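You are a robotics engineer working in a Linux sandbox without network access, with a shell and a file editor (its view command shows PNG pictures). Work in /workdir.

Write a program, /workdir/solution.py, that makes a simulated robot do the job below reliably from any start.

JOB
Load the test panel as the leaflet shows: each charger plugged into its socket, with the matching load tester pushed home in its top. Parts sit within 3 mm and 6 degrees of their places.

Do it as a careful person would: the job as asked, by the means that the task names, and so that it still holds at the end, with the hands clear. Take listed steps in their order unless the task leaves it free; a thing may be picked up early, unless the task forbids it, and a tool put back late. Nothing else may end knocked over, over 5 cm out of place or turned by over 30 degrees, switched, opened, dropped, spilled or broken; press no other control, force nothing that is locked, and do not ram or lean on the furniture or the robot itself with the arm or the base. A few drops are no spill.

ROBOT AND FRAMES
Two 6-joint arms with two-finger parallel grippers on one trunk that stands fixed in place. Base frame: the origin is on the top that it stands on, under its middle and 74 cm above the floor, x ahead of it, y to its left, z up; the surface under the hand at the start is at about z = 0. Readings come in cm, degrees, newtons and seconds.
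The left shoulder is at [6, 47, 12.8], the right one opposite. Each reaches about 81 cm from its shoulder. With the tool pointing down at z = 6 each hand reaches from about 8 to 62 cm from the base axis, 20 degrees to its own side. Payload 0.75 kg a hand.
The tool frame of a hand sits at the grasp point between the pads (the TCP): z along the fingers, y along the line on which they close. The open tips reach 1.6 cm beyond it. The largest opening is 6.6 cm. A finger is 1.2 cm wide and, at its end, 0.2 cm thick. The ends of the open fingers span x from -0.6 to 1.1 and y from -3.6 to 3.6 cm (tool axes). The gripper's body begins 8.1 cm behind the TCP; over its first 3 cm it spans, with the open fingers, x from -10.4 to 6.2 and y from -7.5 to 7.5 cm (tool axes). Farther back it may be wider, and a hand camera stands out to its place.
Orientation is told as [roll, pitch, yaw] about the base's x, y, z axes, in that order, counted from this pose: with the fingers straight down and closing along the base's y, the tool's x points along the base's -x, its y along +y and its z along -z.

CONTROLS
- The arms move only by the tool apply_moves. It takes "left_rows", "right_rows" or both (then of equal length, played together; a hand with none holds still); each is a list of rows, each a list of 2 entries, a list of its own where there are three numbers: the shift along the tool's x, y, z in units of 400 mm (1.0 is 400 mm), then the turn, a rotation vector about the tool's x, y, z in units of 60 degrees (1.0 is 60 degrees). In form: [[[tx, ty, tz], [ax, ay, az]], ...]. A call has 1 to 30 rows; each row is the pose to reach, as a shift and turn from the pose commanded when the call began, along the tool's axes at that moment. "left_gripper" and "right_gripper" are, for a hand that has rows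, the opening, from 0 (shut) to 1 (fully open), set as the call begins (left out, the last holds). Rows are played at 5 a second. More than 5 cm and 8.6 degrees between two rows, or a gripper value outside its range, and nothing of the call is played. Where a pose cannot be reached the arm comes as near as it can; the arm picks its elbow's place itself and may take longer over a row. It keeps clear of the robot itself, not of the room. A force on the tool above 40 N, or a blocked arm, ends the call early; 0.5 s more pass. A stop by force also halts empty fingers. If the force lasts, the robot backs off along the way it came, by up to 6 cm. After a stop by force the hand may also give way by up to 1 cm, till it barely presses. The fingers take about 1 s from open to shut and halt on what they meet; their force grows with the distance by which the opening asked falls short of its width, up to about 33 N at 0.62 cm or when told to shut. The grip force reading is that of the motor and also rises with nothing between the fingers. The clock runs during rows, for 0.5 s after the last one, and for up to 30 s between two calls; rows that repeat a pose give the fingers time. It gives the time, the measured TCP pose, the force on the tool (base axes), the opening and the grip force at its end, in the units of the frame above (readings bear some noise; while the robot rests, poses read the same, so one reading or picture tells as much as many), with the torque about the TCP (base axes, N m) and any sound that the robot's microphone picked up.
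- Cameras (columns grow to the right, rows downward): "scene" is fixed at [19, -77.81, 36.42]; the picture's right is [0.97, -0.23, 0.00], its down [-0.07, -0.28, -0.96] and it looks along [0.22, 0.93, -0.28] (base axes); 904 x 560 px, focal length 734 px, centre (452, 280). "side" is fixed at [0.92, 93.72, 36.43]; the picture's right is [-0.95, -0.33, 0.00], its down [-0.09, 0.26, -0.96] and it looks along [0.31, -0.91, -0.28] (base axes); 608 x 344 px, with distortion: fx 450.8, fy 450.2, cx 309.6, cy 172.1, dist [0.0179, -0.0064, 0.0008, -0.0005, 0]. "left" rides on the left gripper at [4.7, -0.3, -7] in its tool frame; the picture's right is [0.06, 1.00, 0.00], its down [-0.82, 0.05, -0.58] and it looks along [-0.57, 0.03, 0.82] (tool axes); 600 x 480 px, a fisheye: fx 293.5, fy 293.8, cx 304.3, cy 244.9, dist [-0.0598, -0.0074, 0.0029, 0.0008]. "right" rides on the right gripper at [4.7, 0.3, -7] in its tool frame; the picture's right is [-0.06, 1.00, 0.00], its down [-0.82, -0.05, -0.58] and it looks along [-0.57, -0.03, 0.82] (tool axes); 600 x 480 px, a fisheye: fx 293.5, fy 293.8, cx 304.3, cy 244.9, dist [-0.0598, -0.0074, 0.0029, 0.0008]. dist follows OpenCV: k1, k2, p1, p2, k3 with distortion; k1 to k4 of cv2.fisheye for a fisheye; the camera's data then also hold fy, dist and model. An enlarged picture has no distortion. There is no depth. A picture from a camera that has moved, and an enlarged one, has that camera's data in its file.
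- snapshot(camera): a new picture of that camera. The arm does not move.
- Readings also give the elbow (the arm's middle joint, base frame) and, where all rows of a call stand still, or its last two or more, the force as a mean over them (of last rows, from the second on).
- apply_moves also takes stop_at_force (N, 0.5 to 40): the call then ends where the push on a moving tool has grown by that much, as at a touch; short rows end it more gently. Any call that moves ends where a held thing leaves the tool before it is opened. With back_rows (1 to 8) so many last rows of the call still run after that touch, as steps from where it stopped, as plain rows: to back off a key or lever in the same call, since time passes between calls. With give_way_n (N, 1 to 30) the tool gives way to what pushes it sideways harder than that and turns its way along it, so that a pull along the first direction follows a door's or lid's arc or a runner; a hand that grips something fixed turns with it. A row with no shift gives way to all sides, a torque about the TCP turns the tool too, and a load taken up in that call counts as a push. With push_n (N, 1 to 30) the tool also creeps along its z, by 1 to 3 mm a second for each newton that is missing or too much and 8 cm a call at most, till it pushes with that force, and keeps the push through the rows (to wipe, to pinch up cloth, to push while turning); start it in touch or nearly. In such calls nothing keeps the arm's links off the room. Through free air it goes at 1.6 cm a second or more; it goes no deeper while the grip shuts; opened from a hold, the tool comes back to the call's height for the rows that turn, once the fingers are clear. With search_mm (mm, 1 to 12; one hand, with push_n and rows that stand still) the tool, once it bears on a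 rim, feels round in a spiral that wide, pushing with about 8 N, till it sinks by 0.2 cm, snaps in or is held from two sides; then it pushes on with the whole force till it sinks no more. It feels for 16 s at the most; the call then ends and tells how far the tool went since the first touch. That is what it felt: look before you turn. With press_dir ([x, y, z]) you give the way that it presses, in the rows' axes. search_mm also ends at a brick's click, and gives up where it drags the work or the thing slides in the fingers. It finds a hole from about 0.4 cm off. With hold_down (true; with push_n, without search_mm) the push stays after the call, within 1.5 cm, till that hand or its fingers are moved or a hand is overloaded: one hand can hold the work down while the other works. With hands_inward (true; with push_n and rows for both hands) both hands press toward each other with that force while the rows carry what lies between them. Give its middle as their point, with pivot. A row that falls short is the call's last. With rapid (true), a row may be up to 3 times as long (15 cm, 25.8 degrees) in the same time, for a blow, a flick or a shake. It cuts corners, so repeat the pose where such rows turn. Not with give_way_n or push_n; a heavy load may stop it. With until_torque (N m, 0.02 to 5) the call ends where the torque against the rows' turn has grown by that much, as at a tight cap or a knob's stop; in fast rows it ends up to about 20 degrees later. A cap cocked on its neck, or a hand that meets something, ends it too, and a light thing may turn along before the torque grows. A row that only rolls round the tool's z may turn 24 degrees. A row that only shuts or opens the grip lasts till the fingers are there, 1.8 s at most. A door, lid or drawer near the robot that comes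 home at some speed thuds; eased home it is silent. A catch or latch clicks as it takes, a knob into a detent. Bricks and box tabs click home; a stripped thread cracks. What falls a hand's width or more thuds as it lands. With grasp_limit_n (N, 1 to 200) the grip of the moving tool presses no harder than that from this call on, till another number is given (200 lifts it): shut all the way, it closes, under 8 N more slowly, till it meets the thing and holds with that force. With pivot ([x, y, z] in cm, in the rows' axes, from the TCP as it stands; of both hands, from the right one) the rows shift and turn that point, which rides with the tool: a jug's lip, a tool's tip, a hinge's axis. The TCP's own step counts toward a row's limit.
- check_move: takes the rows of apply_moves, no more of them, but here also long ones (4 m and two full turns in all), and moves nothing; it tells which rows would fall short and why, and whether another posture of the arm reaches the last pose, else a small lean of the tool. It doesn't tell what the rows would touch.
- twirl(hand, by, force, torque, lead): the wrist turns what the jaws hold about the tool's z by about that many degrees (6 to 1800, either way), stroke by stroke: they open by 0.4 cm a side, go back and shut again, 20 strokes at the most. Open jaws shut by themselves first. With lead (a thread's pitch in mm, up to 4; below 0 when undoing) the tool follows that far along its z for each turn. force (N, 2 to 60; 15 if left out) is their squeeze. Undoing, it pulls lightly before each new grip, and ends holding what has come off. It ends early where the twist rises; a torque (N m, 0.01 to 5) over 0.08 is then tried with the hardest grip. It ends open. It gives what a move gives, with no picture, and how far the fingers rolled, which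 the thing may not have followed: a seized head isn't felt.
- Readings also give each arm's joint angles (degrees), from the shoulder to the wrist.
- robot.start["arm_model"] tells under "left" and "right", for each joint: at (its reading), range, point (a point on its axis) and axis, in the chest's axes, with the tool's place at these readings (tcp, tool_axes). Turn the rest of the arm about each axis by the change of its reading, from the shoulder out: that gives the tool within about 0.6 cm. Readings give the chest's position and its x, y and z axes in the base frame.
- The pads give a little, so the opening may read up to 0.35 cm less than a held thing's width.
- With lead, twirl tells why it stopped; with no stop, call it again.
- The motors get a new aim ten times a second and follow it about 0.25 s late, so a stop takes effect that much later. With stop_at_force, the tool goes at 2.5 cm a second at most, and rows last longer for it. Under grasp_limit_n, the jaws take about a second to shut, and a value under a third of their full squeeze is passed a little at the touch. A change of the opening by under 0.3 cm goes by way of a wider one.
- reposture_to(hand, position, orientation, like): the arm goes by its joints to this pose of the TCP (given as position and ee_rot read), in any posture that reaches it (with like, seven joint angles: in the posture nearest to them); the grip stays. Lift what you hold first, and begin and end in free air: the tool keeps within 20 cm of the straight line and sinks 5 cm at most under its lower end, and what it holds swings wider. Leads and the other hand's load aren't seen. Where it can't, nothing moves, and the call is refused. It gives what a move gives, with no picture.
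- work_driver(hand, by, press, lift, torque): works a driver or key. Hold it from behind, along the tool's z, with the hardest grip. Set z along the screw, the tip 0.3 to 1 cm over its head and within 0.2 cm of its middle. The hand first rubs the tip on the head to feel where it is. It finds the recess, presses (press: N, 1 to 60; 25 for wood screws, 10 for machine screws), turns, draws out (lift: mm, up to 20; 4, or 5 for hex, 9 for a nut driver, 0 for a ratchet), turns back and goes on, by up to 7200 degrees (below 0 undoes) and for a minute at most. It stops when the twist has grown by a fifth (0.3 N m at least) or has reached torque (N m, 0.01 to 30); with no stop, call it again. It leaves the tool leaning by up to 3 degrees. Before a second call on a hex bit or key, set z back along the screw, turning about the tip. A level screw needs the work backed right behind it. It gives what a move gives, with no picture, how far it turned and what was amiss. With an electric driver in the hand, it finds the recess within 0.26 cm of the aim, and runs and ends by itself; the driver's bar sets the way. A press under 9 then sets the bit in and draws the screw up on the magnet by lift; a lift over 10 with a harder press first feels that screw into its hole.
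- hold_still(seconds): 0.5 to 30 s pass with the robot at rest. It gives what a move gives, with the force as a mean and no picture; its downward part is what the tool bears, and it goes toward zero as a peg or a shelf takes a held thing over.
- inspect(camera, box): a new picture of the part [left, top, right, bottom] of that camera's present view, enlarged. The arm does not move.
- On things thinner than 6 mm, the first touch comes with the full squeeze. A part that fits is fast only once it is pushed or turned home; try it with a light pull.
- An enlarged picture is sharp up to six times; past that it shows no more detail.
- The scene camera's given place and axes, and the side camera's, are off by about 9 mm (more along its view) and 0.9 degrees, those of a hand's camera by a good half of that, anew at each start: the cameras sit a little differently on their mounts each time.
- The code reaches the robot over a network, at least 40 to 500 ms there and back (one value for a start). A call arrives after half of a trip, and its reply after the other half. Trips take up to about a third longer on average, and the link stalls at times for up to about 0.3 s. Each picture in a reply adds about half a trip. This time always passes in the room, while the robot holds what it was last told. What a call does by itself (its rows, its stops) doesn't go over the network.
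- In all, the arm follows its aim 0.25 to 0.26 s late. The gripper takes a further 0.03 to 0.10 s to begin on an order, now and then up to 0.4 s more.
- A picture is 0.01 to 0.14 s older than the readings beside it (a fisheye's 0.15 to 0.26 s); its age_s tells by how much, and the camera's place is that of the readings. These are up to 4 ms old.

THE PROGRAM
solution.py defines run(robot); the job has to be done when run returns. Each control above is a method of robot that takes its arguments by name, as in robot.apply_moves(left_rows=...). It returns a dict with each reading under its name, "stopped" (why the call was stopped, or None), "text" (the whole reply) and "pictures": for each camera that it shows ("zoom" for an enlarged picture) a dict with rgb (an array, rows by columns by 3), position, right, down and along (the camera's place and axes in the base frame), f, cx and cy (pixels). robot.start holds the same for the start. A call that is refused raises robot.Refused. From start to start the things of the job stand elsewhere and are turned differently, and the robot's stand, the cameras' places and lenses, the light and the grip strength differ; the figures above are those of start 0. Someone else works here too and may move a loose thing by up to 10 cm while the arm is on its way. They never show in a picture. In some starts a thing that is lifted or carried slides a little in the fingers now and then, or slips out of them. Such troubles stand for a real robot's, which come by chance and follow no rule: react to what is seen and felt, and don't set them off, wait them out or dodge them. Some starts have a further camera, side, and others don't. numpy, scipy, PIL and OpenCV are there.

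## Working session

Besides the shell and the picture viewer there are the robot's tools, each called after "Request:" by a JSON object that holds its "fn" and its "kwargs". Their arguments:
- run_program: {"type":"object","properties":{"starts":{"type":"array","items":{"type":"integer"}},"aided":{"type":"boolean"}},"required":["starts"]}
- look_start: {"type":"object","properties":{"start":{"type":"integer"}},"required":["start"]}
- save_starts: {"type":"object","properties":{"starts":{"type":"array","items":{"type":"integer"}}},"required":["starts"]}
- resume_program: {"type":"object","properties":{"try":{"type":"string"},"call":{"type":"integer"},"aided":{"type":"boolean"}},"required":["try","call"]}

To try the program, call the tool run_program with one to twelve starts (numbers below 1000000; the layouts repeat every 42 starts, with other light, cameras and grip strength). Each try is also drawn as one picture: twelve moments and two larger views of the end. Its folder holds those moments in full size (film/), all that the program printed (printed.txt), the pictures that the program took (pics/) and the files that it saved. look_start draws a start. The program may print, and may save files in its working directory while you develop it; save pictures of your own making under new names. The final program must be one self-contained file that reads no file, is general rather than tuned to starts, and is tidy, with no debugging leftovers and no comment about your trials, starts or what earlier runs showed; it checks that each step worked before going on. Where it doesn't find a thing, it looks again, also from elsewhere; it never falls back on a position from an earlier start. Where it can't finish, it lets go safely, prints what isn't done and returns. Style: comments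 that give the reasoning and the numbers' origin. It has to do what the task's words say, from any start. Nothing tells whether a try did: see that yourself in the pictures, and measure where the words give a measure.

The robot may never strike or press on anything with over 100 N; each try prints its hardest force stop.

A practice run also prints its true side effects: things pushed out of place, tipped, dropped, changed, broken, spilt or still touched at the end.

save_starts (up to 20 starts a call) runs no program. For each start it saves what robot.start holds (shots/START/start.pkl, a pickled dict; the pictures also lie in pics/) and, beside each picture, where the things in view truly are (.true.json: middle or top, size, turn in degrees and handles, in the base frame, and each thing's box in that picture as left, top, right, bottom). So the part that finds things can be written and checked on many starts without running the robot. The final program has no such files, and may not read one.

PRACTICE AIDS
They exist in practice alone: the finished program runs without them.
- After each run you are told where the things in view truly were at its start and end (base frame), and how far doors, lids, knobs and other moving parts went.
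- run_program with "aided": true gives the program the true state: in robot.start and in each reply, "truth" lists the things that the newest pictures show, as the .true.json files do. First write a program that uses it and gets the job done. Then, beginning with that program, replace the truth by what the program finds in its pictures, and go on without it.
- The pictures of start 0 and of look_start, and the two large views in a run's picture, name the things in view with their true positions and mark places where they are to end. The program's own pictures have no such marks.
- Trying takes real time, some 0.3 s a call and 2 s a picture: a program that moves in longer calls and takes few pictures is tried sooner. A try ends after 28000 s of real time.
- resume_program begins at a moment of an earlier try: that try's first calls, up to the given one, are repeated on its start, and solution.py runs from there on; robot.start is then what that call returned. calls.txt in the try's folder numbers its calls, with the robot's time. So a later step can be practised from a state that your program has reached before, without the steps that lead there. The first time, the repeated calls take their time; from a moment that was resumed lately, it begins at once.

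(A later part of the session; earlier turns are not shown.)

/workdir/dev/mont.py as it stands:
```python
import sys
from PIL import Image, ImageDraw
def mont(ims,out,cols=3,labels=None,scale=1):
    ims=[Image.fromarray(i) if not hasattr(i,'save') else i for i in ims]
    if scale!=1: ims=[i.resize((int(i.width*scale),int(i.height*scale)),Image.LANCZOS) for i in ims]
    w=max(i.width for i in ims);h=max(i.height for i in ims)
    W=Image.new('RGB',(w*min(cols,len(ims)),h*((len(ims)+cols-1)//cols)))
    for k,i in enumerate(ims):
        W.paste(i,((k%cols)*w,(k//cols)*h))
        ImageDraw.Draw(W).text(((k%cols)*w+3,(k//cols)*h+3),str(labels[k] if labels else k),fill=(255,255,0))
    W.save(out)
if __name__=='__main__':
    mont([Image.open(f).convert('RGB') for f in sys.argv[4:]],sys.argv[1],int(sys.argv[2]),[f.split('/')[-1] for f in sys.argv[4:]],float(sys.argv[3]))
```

```bash
cd /workdir; cat src/80_planning.py; sed -n 1,225p src/30_models.py
```

```text
# ---------------------------------------------------------------- choosing grasps
# Choices are weighed by costs: 1 is a slight drawback, and 4 is as bad as handling the part once more.

PAD = np.array([0.3, 0, 0.7])  # the middle of the pads in the tool's frame
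FINGERTIP = np.array([0.35, 0, 1.65])
HALF_TURNS = spin(Z, [0, 180])  # a part looks and fits the same either way round
LEAST_ROOM = 0.85  # leaves the fingers 0.25 cm and the rest of the hand 0.85 cm
LIFT, BACK_OFF = 4.0, 5.0


def misfit(frame, seat):
    """The distance and the angle between a part and its seat, whichever way round it is."""
    distances, angles = apart(frame, seat @ HALF_TURNS)
    return distances[0], angles.min()


def backed_off(tools, distance=BACK_OFF):
    """Fingers come and go half way between their own direction and the vertical."""
    return moved(tools, distance * unit(Z - tools[..., :3, 2]))


class Grasps:
    """Ways to grip a part: the tool's poses in the part's frame, widths gripped, openings before, and costs."""

    def __init__(self, rows, least_reserve=1.0, least_room=LEAST_ROOM):
        self.frames, self.widths, self.openings, self.costs = map(np.array, zip(*rows))
        self.least_reserve, self.least_room = least_reserve, least_room


def grasp_row(model, closing, coming, pad, shallow, play, cost):
    """The fingers come from one direction and close along another, with the pads short of a point in the body."""
    width = 2 * model.half @ np.abs(closing)
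    return pose(axes_from(-coming, closing), pad) @ shift(*-PAD - shallow * Z), width, width + play, cost


def usual_grasps(model):
    """Across the width or the thickness, from the top end or tilted from it.

    The pads go a little above the body's middle; other spots, and shallower holds that keep the tips
    off the bench, cost something.
    """
    spots = ((0.5, 0, 0), (0.5, 0.35, 0.15), (0.5, 0.7, 0.8), (1.3, 0.2, 0.5))
    return Grasps(grasp_row(model, closing, turn(closing * tilt) @ Z, height * Z, shallow, 1.2, cost)
                  for closing in (X, -X, Y, -Y) for tilt in range(-126, 127, 6) for height, shallow, cost in spots)


def cramped_grasps(part):
    """For a part that lies against something: steep, shallow, with little play, near its ends or end to end.

    If that has failed before, the fingers may brush what is round it; the arm is soft enough for that.
    """
    model, up, rows = part.model, part.frame[2, :3], []
    depths = (0.9, 0.3) if model.kind == "charger" else (0.3, -0.1)  # of the pads' middle under the part's top
    for closing in np.concatenate([np.eye(3), -np.eye(3)]):
        steep = unit(up - closing * (closing @ up))
        for tilt in (0, -15, 15, -30, 30) if abs(closing @ up) < 0.75 else ():
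            coming = turn(closing * tilt) @ steep
            for height, depth in itertools.product((0, -0.9, 0.9, -1.7, 1.7), depths):
                to_surface = np.min((model.half - height * Z * np.sign(coming)) / np.maximum(np.abs(coming), 1e-6))
                # End to end, a fingertip just fits between a charger's pins.
                if not closing[2] or (model.kind == "charger" and height == tilt == 0 and depth < 0.5):
                    rows += [grasp_row(model, closing, coming, height * Z, max(to_surface - depth, 0), play,
                                       4.5 - depth - 2 * play + abs(height) / 2) for play in (1.2, 0.6)]
    return Grasps(rows, least_room=LEAST_ROOM - 0.25 * min(part.failures, 3))


class Site:
    """What each grasp costs an arm at one spot, where it has a choice between a few variants of each.

    The joints' reserve is rated at once. The room round the hand is dear to work out, so that is added
    only for grasps that are in the running.
    """

    def __init__(self, arm, grasps, tools, solids, extra=0.0):
        self.arm, self.grasps, self.tools, self.solids = arm, grasps, tools, solids
        self.costs, self.checked = np.full(tools.shape[:2], np.inf), np.zeros(tools.shape[1], bool)
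        sensible = (tools[..., 2, 2] < -0.15) & (np.abs(tools[..., 2, 1]) < 0.8)  # the fingers point downward
        some = tools[sensible]
        reserve = arm.reserve(arm.chain.solve(np.array([some, moved(some, LIFT * Z), backed_off(some)]))).min(0)
        self.costs[sensible] = np.where(reserve > grasps.least_reserve, 12 / (np.maximum(reserve, 0) + 4), np.inf)
        self.costs += extra

    def check(self, indices):
        indices = indices[~self.checked[indices]]
        self.checked[indices] = True
        for opening in np.unique(self.grasps.openings[indices]):
            chosen = indices[self.grasps.openings[indices] == opening]
            variants, columns = np.nonzero(np.isfinite(self.costs[:, chosen]))
            tools = self.tools[variants, chosen[columns]]
            if len(tools):
                postures = self.arm.chain.solve(np.concatenate([tools, backed_off(tools)]))
                room = self.arm.room(postures, self.solids, opening, limit=2.2).reshape(2, -1).min(0)
                foot_room = self.arm.foot_room(postures, opening).reshape(2, -1).min(0)
                tightness = 1.5 * np.maximum(2 - room, 0) ** 2 + 3 * np.maximum(self.arm.wariness - foot_room, 0)
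                self.costs[variants, chosen[columns]] += np.where(room > self.grasps.least_room, tightness, np.inf)

    def variant(self, index):
        return np.argmin(self.costs[:, index])


class Carry:
    """The cheapest grasp that serves an arm at all the given sites."""

    def __init__(self, *sites):
        self.sites, self.arm, self.grasps = sites, sites[0].arm, sites[0].grasps
        self.index, self.cost = None, self.totals().min()  # only a lower bound so far

    def totals(self):
        return self.grasps.costs + sum(site.costs.min(0) for site in self.sites)

    def settle(self):
        while True:
            totals = self.totals()
            order = np.argsort(totals)[:25]
            self.index, self.cost = order[0], totals[order[0]]
            if np.isinf(self.cost) or all(site.checked[self.index] for site in self.sites):
                return self
            for site in self.sites:
                site.check(order[np.isfinite(self.totals()[order])])

    @property
    def grasp(self):
        return self.grasps.frames[self.index]

    @property
    def width(self):
        return self.grasps.widths[self.index]

    @property
    def opening(self):
        return self.grasps.openings[self.index]

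    def tool(self, site):
        """The tool's pose at the first site (0) or the last (-1)."""
        return self.sites[site].tools[self.sites[site].variant(self.index), self.index]

    @property
    def goal(self):
        """Where the part ends."""
        return self.tool(-1) @ inverse(self.grasp)


def cheapest(carries):
    best = min(carries, key=lambda carry: carry.cost).settle()
    return min([best] + [carry.settle() for carry in carries if carry.cost < best.cost], key=lambda carry: carry.cost)


class Planner:
    """Works out which hand takes a part, how, and whether it has to lay it down on the way."""

    REGRIP = 4.0

    def __init__(self, arms, bench):
        self.arms, self.bench = arms, bench
        self.grasps = {model: usual_grasps(model) for model in MODELS.values()}
        self.failed = []  # the arm and tool pose of each carry that went wrong; ones like them cost more

    def pick_site(self, arm, part, grasps=None):
        """Beside something tall the hand may be out of square; the part turns square as the fingers shut."""
        skews = spin(X, [0, -8, 8, -15, 15])
        if grasps:
            skews = np.concatenate(spin(Z, [0, -15, 15])[:, None] @ skews)
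        grasps = grasps or self.grasps[part.model]
        tools = part.frame @ grasps.frames @ (shift(*PAD) @ skews @ shift(*-PAD))[:, None]
        extra = apart(skews, pose())[1][:, None] / 5
        for failed_arm, failed_tool in self.failed:
            distance, angle = apart(tools, failed_tool)
            extra = extra + (failed_arm is arm) * (distance < 2.5) * np.maximum(2 - angle / 20, 0)
        return Site(arm, grasps, tools, self.bench.solids([part]), extra)

    def rest_site(self, arm, part, frame, grasps=None):
        grasps = grasps or self.grasps[part.model]
        return Site(arm, grasps, (frame @ HALF_TURNS)[:, None] @ grasps.frames, self.bench.solids([part]))

    def seat_site(self, arm, part, seat, grasps=None):
        """A slanted hand bends under its push, most of all where it slants across the arm's own plane."""
        site = self.rest_site(arm, part, seat, grasps)
        fingers, across = site.tools[..., :3, 2], unit(np.cross(seat[:3, 3] - arm.chain.shoulder, Z))
        site.costs += (angle_between(fingers, -Z) / 32) ** 2 + 2 * (fingers @ across) ** 2
        return site

    def rests(self, part, lean=0):
        """Poses in which the part can be laid down, leaving out those in which it has lain before.

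        They are on free bench that both arms reach, on a free socket, or for a tester on a charger's free top.
        Raised places let the hand come nearly level, so that it can stand the part up from there.
        """
        panel, solids = self.bench.calibration.panel(), self.bench.solids([part])
        spots = level_grid((10, -20), (46, 40), 0, 2).reshape(-1, 3)
        local = apply(inverse(panel), spots)
        off_cable = (local[:, 0] < 0) | (local[:, 1] > 8)  # the panel's cable runs back and to the right
        spots = spots[off_cable & (least_clearance(spots[:, None] + Z, solids, 6) > 5.5)]
        places = []
        for spot in sorted(spots, key=lambda spot: abs(spot[1]) + 0.3 * spot[0]):
            if len(places) < 4 and all(norm(spot - other) > 7 for other in places):
                places.append(spot)
        if not lean:
            taken = [other.place for other in self.bench.parts if other is not part]
            tops = apply(panel, SOCKETS + 2 * SEAT_HEIGHT["charger"] * Z * (part.model.kind == "tester"))
            places += [top for top in tops if all(norm(top - other) > 6 or other[2] < top[2] - 1 for other in taken)]
        sides = [spin(axis, 90 - lean) for axis in (Y, X)]
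        frames = [moved(spin(Z, yaw) @ side, place - apply(side, part.model.points)[:, 2].min() * Z)
                  for place in places for yaw in range(0, 360, 45) for side in sides]
        return [frame for frame in frames if all(np.greater(misfit(frame, old), (3, 30)).any() for old in part.rests)]

    def direct(self, part, seat):
        return cheapest([Carry(self.pick_site(arm, part), self.seat_site(arm, part, seat)) for arm in self.arms])

    def by_way_of_rest(self, part, seat, firsts, limit=np.inf):
        """The first leg of the cheapest way with a rest, if that costs less than the limit.

        `firsts` are the sites where the part can be had. Rests are tried in the order of their lower bounds.
        """
        seats = [self.seat_site(arm, part, seat) for arm in self.arms]
        options = []
        for frame in self.rests(part):
            there = [Carry(site, self.rest_site(site.arm, part, frame, site.grasps)) for site in firsts]
            if min(carry.cost for carry in there) < limit:
                onward = [Carry(self.rest_site(site.arm, part, frame), site) for site in seats]
                options.append((sum(min(carry.cost for carry in leg) for leg in (there, onward)), there, onward))
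        best, feasible = None, 0
        for bound, there, onward in sorted(options, key=lambda option: option[0]):
            if bound >= limit or feasible == 8:
                break
            first = cheapest(there)
            cost = first.cost + (cheapest(onward).cost if first.cost < limit else 0)
            feasible += np.isfinite(cost)
            if cost < limit:
                best, limit = first, cost
        return best

    def held(self, arm):
        """The grasp that an arm has now. It is never quite the one planned, so it gets looser limits."""
        return Grasps([(inverse(arm.hold), arm.gap, arm.gap + 1.2, 0)], -2.0, LEAST_ROOM - 0.2)

    def aim(self, arm, frame):
        """The tool's pose that brings the held part to a pose, one way round or the other."""
        carry = Carry(self.rest_site(arm, arm.part, frame, self.held(arm))).settle()
        if np.isinf(carry.cost):
            raise Setback(f"the {arm.part} has slid too far in the fingers")
        return carry.tool(0)

    def way_out(self, arm, seat):
        """Where to lay down a held part that cannot be seated as it is held.

        If the hand cannot lay it flat, it sets it down aslant, as low as it can, and the part tips flat from there.
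        """
        here = Site(arm, self.held(arm), arm.tool[None, None], [])
        here.costs[:], here.checked[:] = 0, True
        carry = self.by_way_of_rest(arm.part, seat, [here])
        for lean in (15, 30, 45, 60, 90):
            if carry is not None and np.isfinite(carry.cost):
                break
            carry = cheapest([Carry(self.rest_site(arm, arm.part, frame, here.grasps))
                              for frame in self.rests(arm.part, lean)])
        return carry.goal

    def plan(self, part, seat):
        """The next carry for a part on its way to its seat, and whether it ends there."""
        direct, regrip = self.direct(part, seat), self.REGRIP * (1 + len(part.rests))
        if direct.cost > regrip + 3:  # two carries cost at least 3 between them
            picks = [Carry(self.pick_site(arm, part)).settle() for arm in self.arms]
            if min(carry.cost for carry in picks) > 4:
                picks += [Carry(self.pick_site(arm, part, cramped_grasps(part))).settle() for arm in self.arms]
            picks = [carry.sites[0] for carry in picks if np.isfinite(carry.cost)]
            first = picks and self.by_way_of_rest(part, seat, picks, direct.cost - regrip)
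            if first:
                return first, False
        return (direct, True) if np.isfinite(direct.cost) else (None, False)

# ---------------------------------------------------------------- the things' shapes
# These are the things' own measured sizes and colours. Where they stand is found in the pictures.

SOCKET_PITCH = np.array([9.0, 8.0])
DISC_RADIUS, HOLE_RADIUS, PIN_PITCH = 2.7, 0.3, 1.9
PANEL_HEIGHT = 5.0
PANEL_HALF = np.array([9.35, 12.85])
PANEL_COLOUR = np.array([138, 153, 166])
# Sockets 1 to 6 in the panel's frame, which sits in the middle of its top with x to the back row.
SOCKETS = np.array([(row / 2, column, 0) for row in (1, -1) for column in (1, 0, -1)]) * np.r_[SOCKET_PITCH, 0]
SEAT_HEIGHT = {"charger": 2.5, "tester": 7.6}  # of a seated body's middle over the panel


class Model:
    def likeness(self, picture, frame):
        """A function that rates colours as those of the thing's body, if it has such a colour."""
        return None


class PanelModel(Model):
    def __init__(self, fine=True):
        self.fine = fine

    def edges(self, eye):
        edges = Edges(eye, 0.3)
        for socket in SOCKETS:
            edges.circle(socket, DISC_RADIUS, BRIGHT)
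            for side in (-1, 1) if self.fine else ():
                edges.circle(socket + side * PIN_PITCH / 2 * Y, HOLE_RADIUS, DARK)
        return edges.table()


class SlabModel(Model):
    """The chargers' tray or the testers' rack: a dark block. Its frame sits in the middle of its foot."""

    def __init__(self, name, half_depth, half_width, height):
        self.name, self.half = name, np.array([half_depth, half_width, height / 2])
        self.solid = box(self.half * (-1, -1, 0), self.half * (1, 1, 2))
        self.level = height

    def paint(self, rgb):
        return lowest(greyness(rgb), ramp(rgb.mean(-1), 125, 100))

    def pattern(self, x, y):
        beyond = np.maximum(np.abs(x) - self.half[0], np.abs(y) - self.half[1])
        return (beyond < 0) & (beyond > -2.5), (beyond > 0.5) & (beyond < 3)

    def edges(self, eye):
        edges = Edges(eye, 0.5)
        edges.block(self.half[2] * Z, self.half, 0.05, ANY)
        return edges.table()


class LeafletModel(Model):
    """An A3 board that leans back by 30 degrees on a folded foot. Its frame sits under its lower edge."""

    name, level, HALF_WIDTH, HEIGHT = "leaflet", 0.4, 21.0, 30.3
    # The board's own frame has x up the board and z out of its face, like the panel drawn on it.
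    BOARD = shift(0, 0, level) @ spin(Y, -60)
    solid = Solid([(x, y, z) for y in (-21.2, 21.2) for x, z in ((-0.3, 0), (15.0, 26.8), (19.3, 26.8), (19.3, 0))])

    def paint(self, rgb):
        return PAINTS["white"](rgb)

    def pattern(self, x, y):
        beyond = np.maximum(-x, np.abs(y) - self.HALF_WIDTH)
        return (beyond < 0) & (x < 3), (beyond > 0.5) & (beyond < 4) & (x < 3)

    def edges(self, eye):
        edges = Edges(eye, 0.6)
        up = self.BOARD[:3, 0] * self.HEIGHT / 2
        edges.rectangle(self.BOARD[:3, 3] + up, up, self.HALF_WIDTH * Y, BRIGHT)
        return edges.table()


class PlanModel(Model):
    """The leaflet's drawing headed "from above": the loaded panel, dark on white paper."""

    SCALE, ON_LEAFLET = 0.45, LeafletModel.BOARD @ shift(6.7, -12.6, 0.5)

    def edges(self, eye):
        edges = Edges(eye, 0.2)
        edges.rectangle(np.zeros(3), *(np.diag(PANEL_HALF * self.SCALE) @ (X, Y)), DARK)
        for socket in SOCKETS:
            edges.circle(socket * self.SCALE, DISC_RADIUS * self.SCALE, ANY)
        return edges.table()


FURNITURE = [LeafletModel(), SlabModel("tray", 6.4, 9.85, 3.2), SlabModel("rack", 5.75, 8.0, 2.6)]
# The panel is bolted down, so the wall with its pipe, the panel's plug in it and the bench's front edge
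# have their places in the panel's frame.
FIXTURES = {"wall": box((44, -150, -5), (150, 150, 150)), "plug": box((39, -70, -5), (50, -35, 60))}
BENCH_FRONT = -39.0


class FingersModel(Model):
    """Three straight edges of each finger as its own camera sees them, in the tool's frame."""

    LINES = np.array([[[0.89, 0.20, 1.08], [1.74, 1.78, -2.55], [1, 1, 0]],
                      [[0.69, 0.00, 1.62], [0.04, -0.02, 1.59], [0, -1, 0]],
                      [[-0.16, 0.01, 1.31], [-2.07, 0.52, -3.57], [0, -1, 0]]])

    def __init__(self, gap):
        self.gap = gap

    def edges(self, eye):
        edges = Edges(eye, 0.12)
        lines = self.LINES + np.outer((1, 1, 0), self.gap / 2 * Y)
        edges.lines(*np.swapaxes(np.concatenate([lines, lines * (1, -1, 1)]), 0, 1), DARK)
        return edges.table()


# A finger as two convex pieces, the blade and the knuckle; y counts from the pad.
FINGER = [np.array([[0.8, 0, 1.65], [0.8, 0.15, 1.65], [-0.1, 0, 1.62], [-0.1, 0.15, 1.62],
                    [-2.7, 0.7, -5.35], [-2.7, 2.6, -5.35], [2.0, 2.25, -3.55], [2.0, 0.5, -3.55]]),
          np.array([[x, y, z] for y in (0.6, 2.75) for x, z in
                    ((2.0, -3.55), (2.65, -4.3), (2.7, -5.1), (1.9, -6.0), (1.9, -8.1), (-2.2, -8.1), (-2.7, -5.35))])]
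FINGER_SOLIDS = [[Solid(piece * (1, side, 1)) for piece in FINGER] for side in (-1, 1)]


def finger_solids(tool, gap):
    return [piece.at(tool @ shift(0, side * gap / 2, 0))
            for side, pieces in zip((-1, 1), FINGER_SOLIDS) for piece in pieces]


class PartModel(Model):
    """A charger or a tester. Its frame sits in the middle of its body and, once it is seated,
    has the panel's axes: x across its thickness, y across its width, z up."""

    def __init__(self, colour, half, radius, stem):
        self.colour, self.half, self.radius, self.stem = colour, np.array(half), radius, stem[2]
        self.body = box(-self.half, self.half)
        self.core = box(0.1 - self.half, self.half - 0.1)
        self.tip = -(self.half[2] + self.stem) * Z
        self.pieces = [self.body, box(self.tip - np.multiply(stem, (1, 1, 0)), self.tip + stem)]
        self.points = np.concatenate([piece.points for piece in self.pieces])
        # Patches of the body's faces: their middles, and their normals as long as their areas.
        spots = np.array([p for p in itertools.product((-1, -0.78, -0.39, 0, 0.39, 0.78, 1), repeat=3)
                          if np.sum(np.abs(p) == 1) == 1])
        self.skin = spots * self.half
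        self.patches = np.fix(spots) * np.prod(self.half) / self.half * 4 / 25

    def edges(self, eye):
        outline, marks = Edges(eye), Edges(eye, 0.12)
        outline.block(np.zeros(3), self.half, self.radius, BODY)
        self.add_marks(marks)
        rows = marks.table()
        return np.concatenate([outline.table(), rows[~self.core.hides(eye, rows[:, :3], 0.05)]])

    def likeness(self, picture, frame):
        points = self.skin[~self.core.hides(apply(inverse(frame), picture.eye), self.skin)]
        points = apply(frame, points)
        points = points[picture.shows(points)]
        if len(points) < 5:
            return None
        colours = picture.sample(picture.project(points))
        typical = colours[PAINTS[self.colour](colours) > 0.5]
        hue, level = tint(np.median(typical if len(typical) > 4 else colours, 0))

        def rate(rgb):
            other_hue, other_level = tint(rgb)
            slack = 0.14 + 0.3 * norm(hue)
            return np.exp(-0.5 * (norm(other_hue - hue) / slack) ** 2 - 0.5 * ((other_level - level) / 0.75) ** 2)
        return rate


class ChargerModel(PartModel):
    kind = "charger"
    PORT = np.array([0.37, 0.76])

    def __init__(self, colour):
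        super().__init__(colour, (1.4, 2.2, 2.5), 0.4, (0.2, 1.15, 1.9))

    def add_marks(self, edges):
        # The port is dark and has a light rim, whose outer edge is the clearer one on a black body.
        port, kind = (self.PORT + 0.07, BRIGHT) if self.colour == "black" else (self.PORT, DARK)
        edges.rectangle(self.half[2] * Z, port[0] * X, port[1] * Y, kind)
        edges.rods(self.tip + np.outer((-0.5, 0.5), PIN_PITCH * Y) + 0.95 * Z, np.array([Z, Z]) * 0.7, 0.2, ANY)


class TesterModel(PartModel):
    kind = "tester"
    PLUG = np.array([0.225, 0.6])
    LABEL = (1.35, 0.8, 0.55)

    def __init__(self, colour):
        super().__init__(colour, (0.65, 1.1, 2.6), 0.2, (*self.PLUG, 0.9))

    def add_marks(self, edges):
        height, half_width, half_height = self.LABEL
        for side in (-1, 1):
            edges.rectangle(height * Z + side * self.half[0] * X, half_width * Y, side * half_height * Z, DARK)
        edges.block(self.tip + self.stem / 2 * Z, np.r_[self.PLUG, self.stem / 2], 0.03, ANY)


def ramp(value, low, high):
    return np.clip((value - low) / (high - low), 0, 1)


def lead(rgb, a, b):
    """By how much colour channel a exceeds channel b, as a log ratio."""
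    return np.log((rgb[..., a] + 12.0) / (rgb[..., b] + 12.0))


def lowest(*rates):
    return np.minimum.reduce(rates)


def greyness(rgb):
    """1 for a grey; the mat is greener by a lead of 0.27 and the wood is redder than blue by 0.3."""
    return lowest(ramp(lead(rgb, 1, 0), 0.22, 0.15), ramp(np.abs(lead(rgb, 0, 2) + 0.07), 0.22, 0.14))


# How much a balanced colour looks like each paint; the bounds lie between the paints and what is near them.
PAINTS = {
    "green": lambda c: lowest(ramp(lead(c, 1, 2), 0.22, 0.4), ramp(lead(c, 1, 0), 0.1, 0.22)),
    "white": lambda c: lowest(greyness(c), ramp(lead(c, 0, 2), -0.15, -0.09), ramp(c.mean(-1), 85, 115)),
    "black": lambda c: lowest(np.maximum(greyness(c), ramp(c.mean(-1), 42, 30)), ramp(c.mean(-1), 135, 100)),
    "red": lambda c: ramp(lead(c, 0, 1), 0.3, 0.55),
    "yellow": lambda c: lowest(ramp(lead(c, 1, 2), 0.35, 0.55), ramp(lead(c, 0, 1), -0.1, 0.0)),
    "blue": lambda c: lowest(ramp(lead(c, 2, 0), 0.3, 0.5), ramp(lead(c, 2, 1), 0.15, 0.3)),
}
MODELS = {model.colour: model for model in [ChargerModel(colour) for colour in ("white", "black", "green")]
          + [TesterModel(colour) for colour in ("yellow", "red", "blue")]}
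```

View /workdir/runs/057_start655582/film.png

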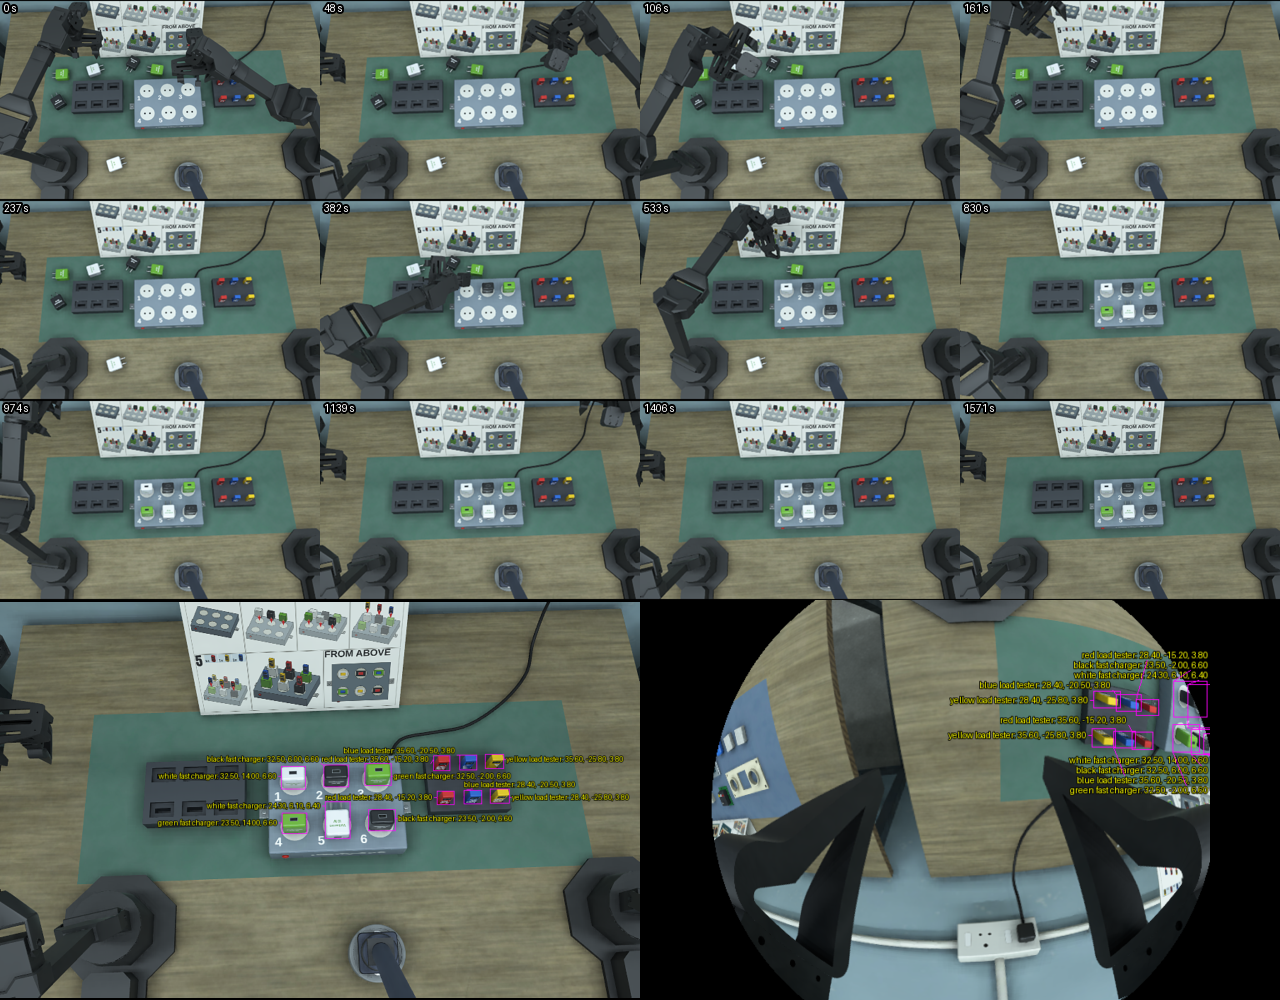

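```bash
cd /workdir; sed -n 380,445p runs/057_start655582/calls.txt | cut -c1-150; P=runs/057_start655582/pics; python3 dev/mont.py /tmp/m.png 4 0.55 $P/327_zoom.png $P/357_zoom.png $P/359_zoom.png $P/362_zoom.png $P/370_zoom.png $P/379_zoom.png $P/381_zoom.png $P/383_zoom.png $P/385_zoom.png $P/387_zoom.png $P/417_zoom.png $P/419_zoom.png
```

```text
380 817.3 s inspect
381 820.4 s apply_moves
382 820.5 s inspect
383 824.7 s apply_moves
384 824.9 s inspect
385 829.7 s apply_moves
386 829.9 s inspect
387 835.0 s apply_moves
388 839.1 s apply_moves
389 839.2 s inspect
390 844.0 s apply_moves
391 844.2 s inspect
392 849.2 s apply_moves
393 849.4 s snapshot
394 852.6 s apply_moves
395 852.8 s snapshot
396 855.4 s apply_moves
397 855.5 s snapshot
398 861.8 s apply_moves
399 868.5 s apply_moves
400 868.6 s snapshot
401 872.6 s apply_moves
402 872.8 s snapshot
403 875.5 s apply_moves
404 875.7 s snapshot
405 879.9 s apply_moves
406 880.0 s snapshot
407 882.8 s apply_moves
408 883.2 s snapshot
409 886.5 s apply_moves
410 886.7 s snapshot
411 890.3 s apply_moves
412 894.2 s apply_moves
413 894.4 s snapshot
414 898.4 s apply_moves
415 898.6 s snapshot
416 902.6 s apply_moves
417 902.8 s snapshot
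418 908.5 s apply_moves
419 911.2 s apply_moves
420 911.4 s snapshot
421 913.9 s apply_moves
422 917.0 s apply_moves
423 917.2 s snapshot
424 923.2 s apply_moves
425 923.4 s snapshot
426 939.2 s apply_moves
427 942.7 s apply_moves
428 942.8 s inspect
429 946.5 s apply_moves
430 946.6 s inspect
431 951.0 s apply_moves
432 953.7 s apply_moves
433 953.8 s snapshot
434 958.1 s apply_moves
435 958.2 s snapshot
436 963.3 s apply_moves
437 967.8 s apply_moves
438 968.0 s snapshot
439 971.4 s apply_moves
440 971.5 s snapshot
441 973.9 s apply_moves
442 974.1 s snapshot
443 976.7 s apply_moves
444 976.9 s snapshot
445 979.7 s apply_moves
```

View /tmp/m.png

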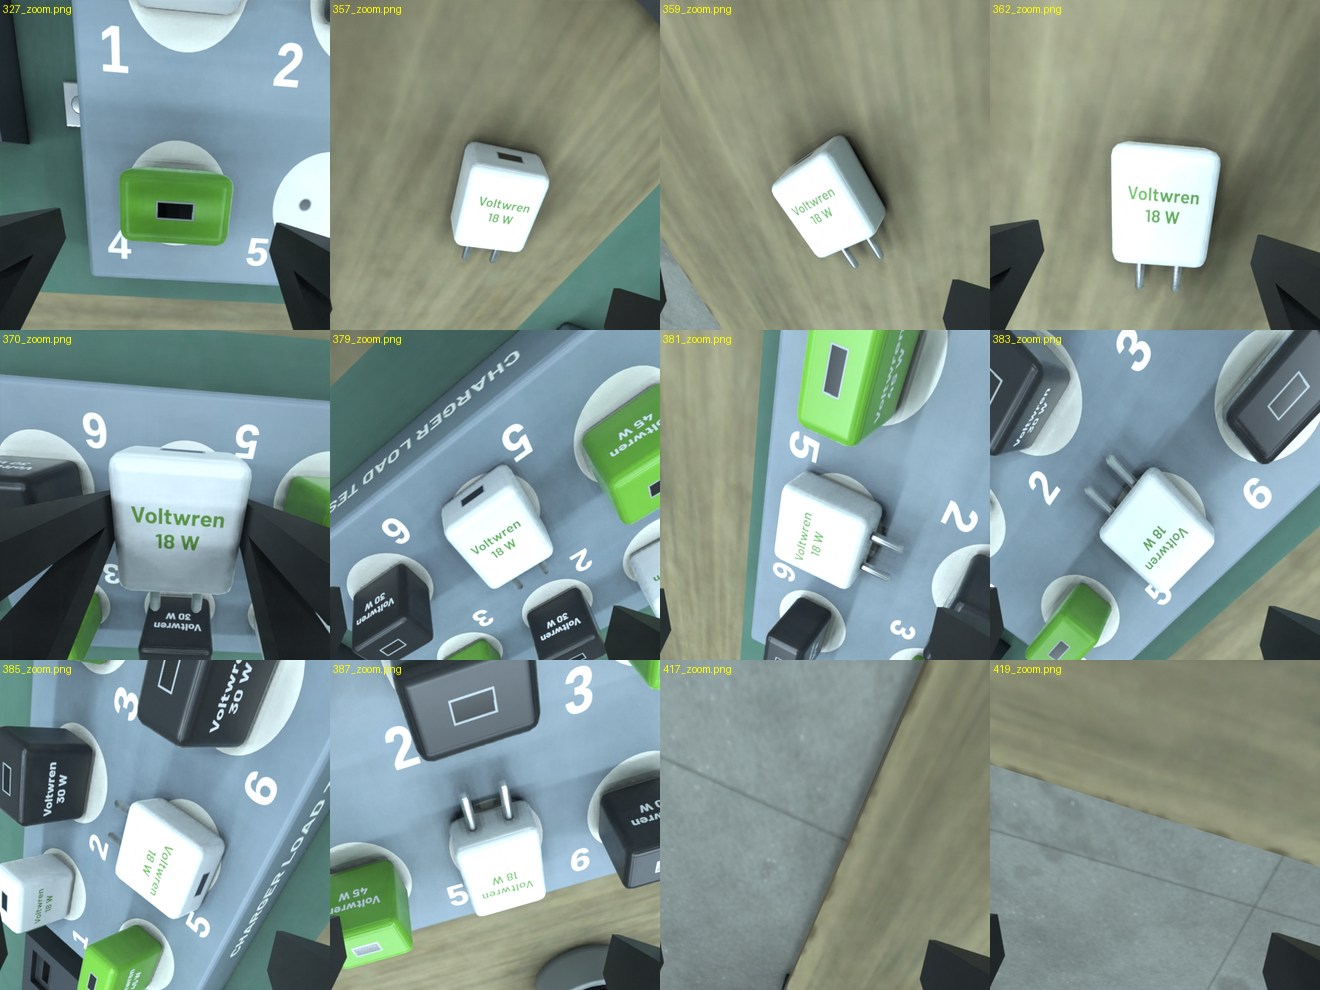

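```bash
cd /workdir; cat src/20_pictures.py; ls dev; cat dev/build.py
```

```text
# ---------------------------------------------------------------- pictures and model fitting

BRIGHT, DARK, ANY, BODY = range(4)  # what lies on the inner side of a model edge
BOX_EDGES = np.array([signs for signs in itertools.product((-1, 0, 1), repeat=3) if signs.count(0) == 1])


class Picture:
    """A picture with its lens, its camera's pose and the solids that stand in its way."""

    def __init__(self, data, frame=None, blockers=()):
        self.raw = data["rgb"]
        self.rgb = self.raw.astype(np.float32)
        self.size = np.array(self.rgb.shape[1::-1])
        self.focal = np.array([data["f"], data.get("fy", data["f"])])
        self.centre = np.array([data["cx"], data["cy"]]) - 0.5  # arrays count from a pixel's middle
        self.fisheye = data["dist"] if data.get("model") == "fisheye" else None
        u, _, v = np.linalg.svd(np.column_stack([data["right"], data["down"], data["along"]]))
        self.frame = pose(u @ v, data["position"]) if frame is None else frame
        self.blockers = list(blockers)

    @property
    def eye(self):
        return self.frame[:3, 3]

    def _spread(self, angle):
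        square, (k1, k2, k3, k4) = angle * angle, self.fisheye
        return 1 + square * (k1 + square * (k2 + square * (k3 + square * k4)))

    def project(self, points):
        local = (points - self.eye) @ self.frame[:3, :3]
        if self.fisheye is None:
            flat = local[..., :2] / np.maximum(local[..., 2:], 1e-2)
        else:
            radius = norm(local[..., :2])[..., None] + 1e-9
            angle = np.minimum(np.arctan2(radius, local[..., 2:]), 1.5)
            flat = local[..., :2] * (angle * self._spread(angle) / radius)
        return flat * self.focal + self.centre

    def rays(self, pixels):
        flat = (np.asarray(pixels, float) - self.centre) / self.focal
        if self.fisheye is None:
            local = unit(np.concatenate([flat, np.ones_like(flat[..., :1])], -1))
        else:
            radius = norm(flat)[..., None] + 1e-9
            angle = radius
            for _ in range(6):
                angle = radius / self._spread(angle)
            local = np.concatenate([flat / radius * np.sin(angle), np.cos(angle)], -1)
        return local @ self.frame[:3, :3].T

    def on_level(self, pixels, height):
        rays = self.rays(pixels)
        return self.eye + rays * (height - self.eye[2]) / np.minimum(rays[..., 2:], -1e-3)

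    def sample(self, pixels, image=None):
        image = self.rgb if image is None else image
        flat = pixels.reshape(-1, 2).astype(np.float32)
        grid = np.resize(flat, (len(flat) // 512 + 1, 512, 2))  # remap takes only short rows
        values = cv2.remap(image, grid, None, cv2.INTER_LINEAR, borderMode=cv2.BORDER_REPLICATE)
        return values.reshape((-1,) + image.shape[2:])[:len(flat)].reshape(pixels.shape[:-1] + image.shape[2:])

    def frames(self, pixels, border=2):
        """Whether the pixels lie in the picture; a fisheye's is a circle of about 295 px."""
        inside = np.all((pixels > border) & (pixels < self.size - 1 - border), -1)
        return inside if self.fisheye is None else inside & (norm(pixels - self.centre) < 288 - border)

    def shows(self, points, margin=0.12):
        seen = self.frames(self.project(points))
        for solid in self.blockers:
            seen[seen] = ~solid.hides(self.eye, points[seen], margin)
        return seen

    def among(self, solids, middle, radius):
        """The picture with those of its own blockers and of the solids that can hide the given ball."""
        view = copy.copy(self)
        view.blockers = [solid for solid in self.blockers + solids if solid.hides(self.eye, middle, radius)]
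        return view


class Edges:
    """Points on a model's edges, each with the edge's direction, its outer side and its kind."""

    def __init__(self, eye, spacing=0.15):
        self.eye, self.spacing, self.rows = eye, spacing, [np.zeros((0, 10))]

    def add(self, points, along, outward, kind):
        rows = np.empty((len(points), 10))
        rows[:, :3], rows[:, 3:6], rows[:, 6:9], rows[:, 9] = points, along, outward, kind
        self.rows.append(rows)

    def lines(self, starts, ends, outwards, kind):
        runs = ends - starts
        counts = np.maximum(norm(runs) / self.spacing, 2).astype(int)
        line = np.repeat(np.arange(len(counts)), counts)
        share = (np.arange(len(line)) - (np.cumsum(counts) - counts)[line] + 0.5) / counts[line]
        self.add(starts[line] + share[:, None] * runs[line], unit(runs)[line], outwards[line], kind)

    def faces(self, middle, normal):
        return unit(self.eye - middle) @ normal > 0.2

    def circle(self, middle, radius, kind):
        """A circle that faces up."""
        if self.faces(middle, Z):
            angles = np.linspace(0, 2 * np.pi, max(12, int(2 * np.pi * radius / self.spacing)), endpoint=False)
            outward = np.outer(np.cos(angles), X) + np.outer(np.sin(angles), Y)
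            self.add(middle + radius * outward, np.cross(Z, outward), outward, kind)

    def rectangle(self, middle, half_u, half_v, kind):
        """A flat mark; it faces along u x v."""
        if self.faces(middle, unit(np.cross(half_u, half_v))):
            sides = np.array([half_u, -half_u, half_v, -half_v])
            self.lines(middle + sides - 0.85 * sides[::-1], middle + sides + 0.85 * sides[::-1], unit(sides), kind)

    def rods(self, middles, halves, radius, kind, quadrants=0):
        """The lines where the view grazes round rods, or one quarter of each."""
        axes, views = unit(halves), self.eye - middles
        views = views - axes * dot(views, axes)[:, None]
        cosines = np.minimum(radius / norm(views), 1)[:, None]
        across = np.cross(axes, unit(views)) * np.sqrt(1 - cosines ** 2)
        normals = unit(views) * cosines + np.stack([across, -across])
        sides, rods = np.nonzero(np.all(normals * quadrants >= -1e-9, -1))
        touches = middles[rods] + radius * normals[sides, rods]
        self.lines(touches - halves[rods], touches + halves[rods], normals[sides, rods], kind)

    def block(self, middle, half, radius, kind):
        """The outline of a box with rounded edges."""
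        core = np.asarray(half) - radius
        self.rods(middle + BOX_EDGES * core, (BOX_EDGES == 0) * core, radius, kind, BOX_EDGES)

    def table(self):
        return np.concatenate(self.rows)


def tint(rgb):
    """Log colour less its mean, which shade leaves alone, and that mean."""
    logs = np.log(rgb + 12.0)
    level = logs.mean(-1)
    return logs - level[..., None], level


def edge_evidence(picture, pixels, normals, kinds, reach, likeness):
    """For each edge point, how strongly the picture shows such an edge at each offset across it."""
    step = max(0.5, reach / 16)
    offsets = np.arange(-reach - 4 * step, reach + 4.1 * step, step)
    line = pixels[:, None] + offsets[:, None] * normals[:, None]
    aside = normals[:, None, ::-1] * (1, -1) * max(1.0, step)
    colours = (picture.sample(line - aside) + picture.sample(line) + picture.sample(line + aside)) / 3
    wide = 2 if step < 0.75 else 1
    before, after = colours[:, 4 - wide:-4 - wide], colours[:, 4 + wide:-4 + wide]
    change = (after - before) / ((after + before).mean(-1, keepdims=True) / 2 + 40)
    strength = norm(change) / np.sqrt(3)
    strength = np.where((kinds == BRIGHT)[:, None], np.maximum(-change.mean(-1), 0), strength)
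    strength = np.where((kinds == DARK)[:, None], np.maximum(change.mean(-1), 0), strength)
    # Only the crests count, and they are placed between the samples by a parabola.
    left, here, right = strength[:, :-2], strength[:, 1:-1], strength[:, 2:]
    crest = (here >= left) & (here > right) & (here > 0.025)
    where = offsets[5:-5] + step * np.clip(0.5 * (left - right) / (left - 2 * here + right - 1e-9), -1, 1)
    score = np.where(crest, here / (here + 0.15), 0) * (here / (strength.max(1, keepdims=True) + 1e-6)) ** 0.5
    if likeness is not None:
        like = likeness(colours)
        gate = (0.03 + like[:, 1:-9]) * (1.15 - like[:, 9:-1])
        score = np.where((kinds == BODY)[:, None], score * gate, score)
    return where, score


class Fit:
    """A fitted pose, the share of the visible edges that the picture bears out, and the pose's spread."""

    def __init__(self, frame, support=0.0, count=0, covariance=np.eye(6) * 1e4):
        self.frame, self.support, self.count, self.covariance = frame, support, count, covariance

    def evidence(self):
        """How significantly the support exceeds what clutter gives a wrong pose."""
        return (self.support - 0.35) * np.sqrt(self.count)


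def fit(pictures, model, guess, pivot, spread, reaches, prior=None):
    """Move a model till its edges lie on the pictures' edges.

    The pose may leave the prior (the guess, if none is given) by about `spread`: three shifts and
    three turns in the axes of the pose `pivot`. `reaches` are how far, in cm at the model, edges are
    sought in each round. All edges within reach pull, the nearer and stronger ones more, so that a
    shadow or a highlight beside the true edge loses as the reach shrinks.
    """
    prior = guess if prior is None else prior
    rest = inverse(pivot) @ prior
    twist = to_twist(inverse(pivot) @ guess @ inverse(rest))
    stiffness = np.diag(1 / np.square(spread))
    nudges = np.repeat([0.01, 0.05], 3)
    result = Fit(guess)
    for reach in reaches:
        frame, nudged = (pivot @ from_twist(twist + extra) @ rest for extra in (0, np.diag(nudges)))
        slopes, places, scores, widths, floors = [], [], [], [], []
        for picture in pictures:
            rows = model.edges(apply(inverse(frame), picture.eye))
            rows = rows[picture.shows(apply(frame, rows[:, :3]))]
            if len(rows) < 3:
                continue
            points = apply(frame, rows[:, :3])
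            pixels = picture.project(points)
            along = picture.project(points + 0.01 * rows[:, 3:6] @ frame[:3, :3].T) - pixels
            outward = picture.project(points + 0.01 * rows[:, 6:9] @ frame[:3, :3].T) - pixels
            normals = unit(along[:, ::-1] * (1, -1))
            normals *= np.sign(dot(normals, outward))[:, None]
            scale = picture.focal[0] / np.median(norm(points - picture.eye))
            width = max(reach * scale, 2.5)
            where, score = edge_evidence(picture, pixels, normals, rows[:, 9], width,
                                         model.likeness(picture, frame))
            score[~picture.frames(pixels, width)] = 0
            padding = ((0, 0), (0, 48 - where.shape[1]))
            places.append(np.pad(where, padding))
            scores.append(np.pad(score, padding))
            slopes.append(dot(picture.project(apply(nudged, rows[:, :3])) - pixels, normals).T / nudges)
            widths.append(np.full(len(rows), width))
            # Neighbouring points share the model's own error of some 0.02 cm, so each counts for less.
            floors.append(np.full(len(rows), np.hypot(1.0, 0.06 * scale)))
        if not slopes:
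            return Fit(frame)
        slopes, places, scores, widths, floors = map(np.concatenate, (slopes, places, scores, widths, floors))
        change = np.zeros(6)
        for share in (0.6, 0.5, 0.4, 0.33, 0.27, 0.22):
            sigma = np.maximum(share * widths, 0.8)
            now = slopes @ change
            pull = scores * np.exp(-0.5 * ((places - now[:, None]) / sigma[:, None]) ** 2)
            total = pull.sum(1)
            target = (pull * places).sum(1) / (total + 1e-9)
            weight = total / (total + 0.12) / (floors ** 2 + sigma ** 2)
            normal = (slopes.T * weight) @ slopes + stiffness
            change = np.linalg.solve(normal, (slopes.T * weight) @ target - stiffness @ twist)
        twist = twist + change
        result = Fit(pivot @ from_twist(twist) @ rest, float(np.mean(total / (total + 0.12))), len(total),
                     np.linalg.inv(normal))
    return result

__pycache__
a_force.py
at.py
base.py
blind.py
brief.sh
build.py
cache.py
cam.py
drop.py
dump.py
e_centre.py
e_comp.py
e_force.py
e_guard.py
e_press.py
e_press2.py
e_press3.py
exp.py
harness.py
kin.py
ld.py
load.py
loads.py
mkcache.py
mkexp.py
mkres.py
mont.py
names.py
plan.txt
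plot.py
sub.py
sum.py
t1.py
t10.py
t11.py
t12.py
t13.py
t14.py
t15.py
t16.py
t17.py
t18.py
t19.py
t2.py
t20.py
t21.py
t22.py
t23.py
t24.py
t25.py
t26.py
t27.py
t28.py
t29.py
t3.py
t30.py
t31.py
t32.py
t33.py
t34.py
t35.py
t36.py
t37.py
t38.py
t39.py
t4.py
t40.py
t41.py
t42.py
t5.py
t50.py
t51.py
t52.py
t53.py
t54.py
t55.py
t56.py
t57.py
t58.py
t6.py
t60.py
t61.py
t62.py
t63.py
t64.py
t7.py
t8.py
t9.py
trace.py
u1.py
u2.py
u3.py
u4.py
u5.py
u6.py
u7.py
u8.py
v1.py
v2.py
v3.py
z.sh
import glob,sys
s=''.join(open(f).read() for f in sorted(glob.glob('/workdir/src/*.py')))
if 'dev' in sys.argv: s+=open('/workdir/dev/trace.py').read()
compile(s,'solution.py','exec'); open('/workdir/solution.py','w').write(s); print(s.count('\n'),'lines')
```

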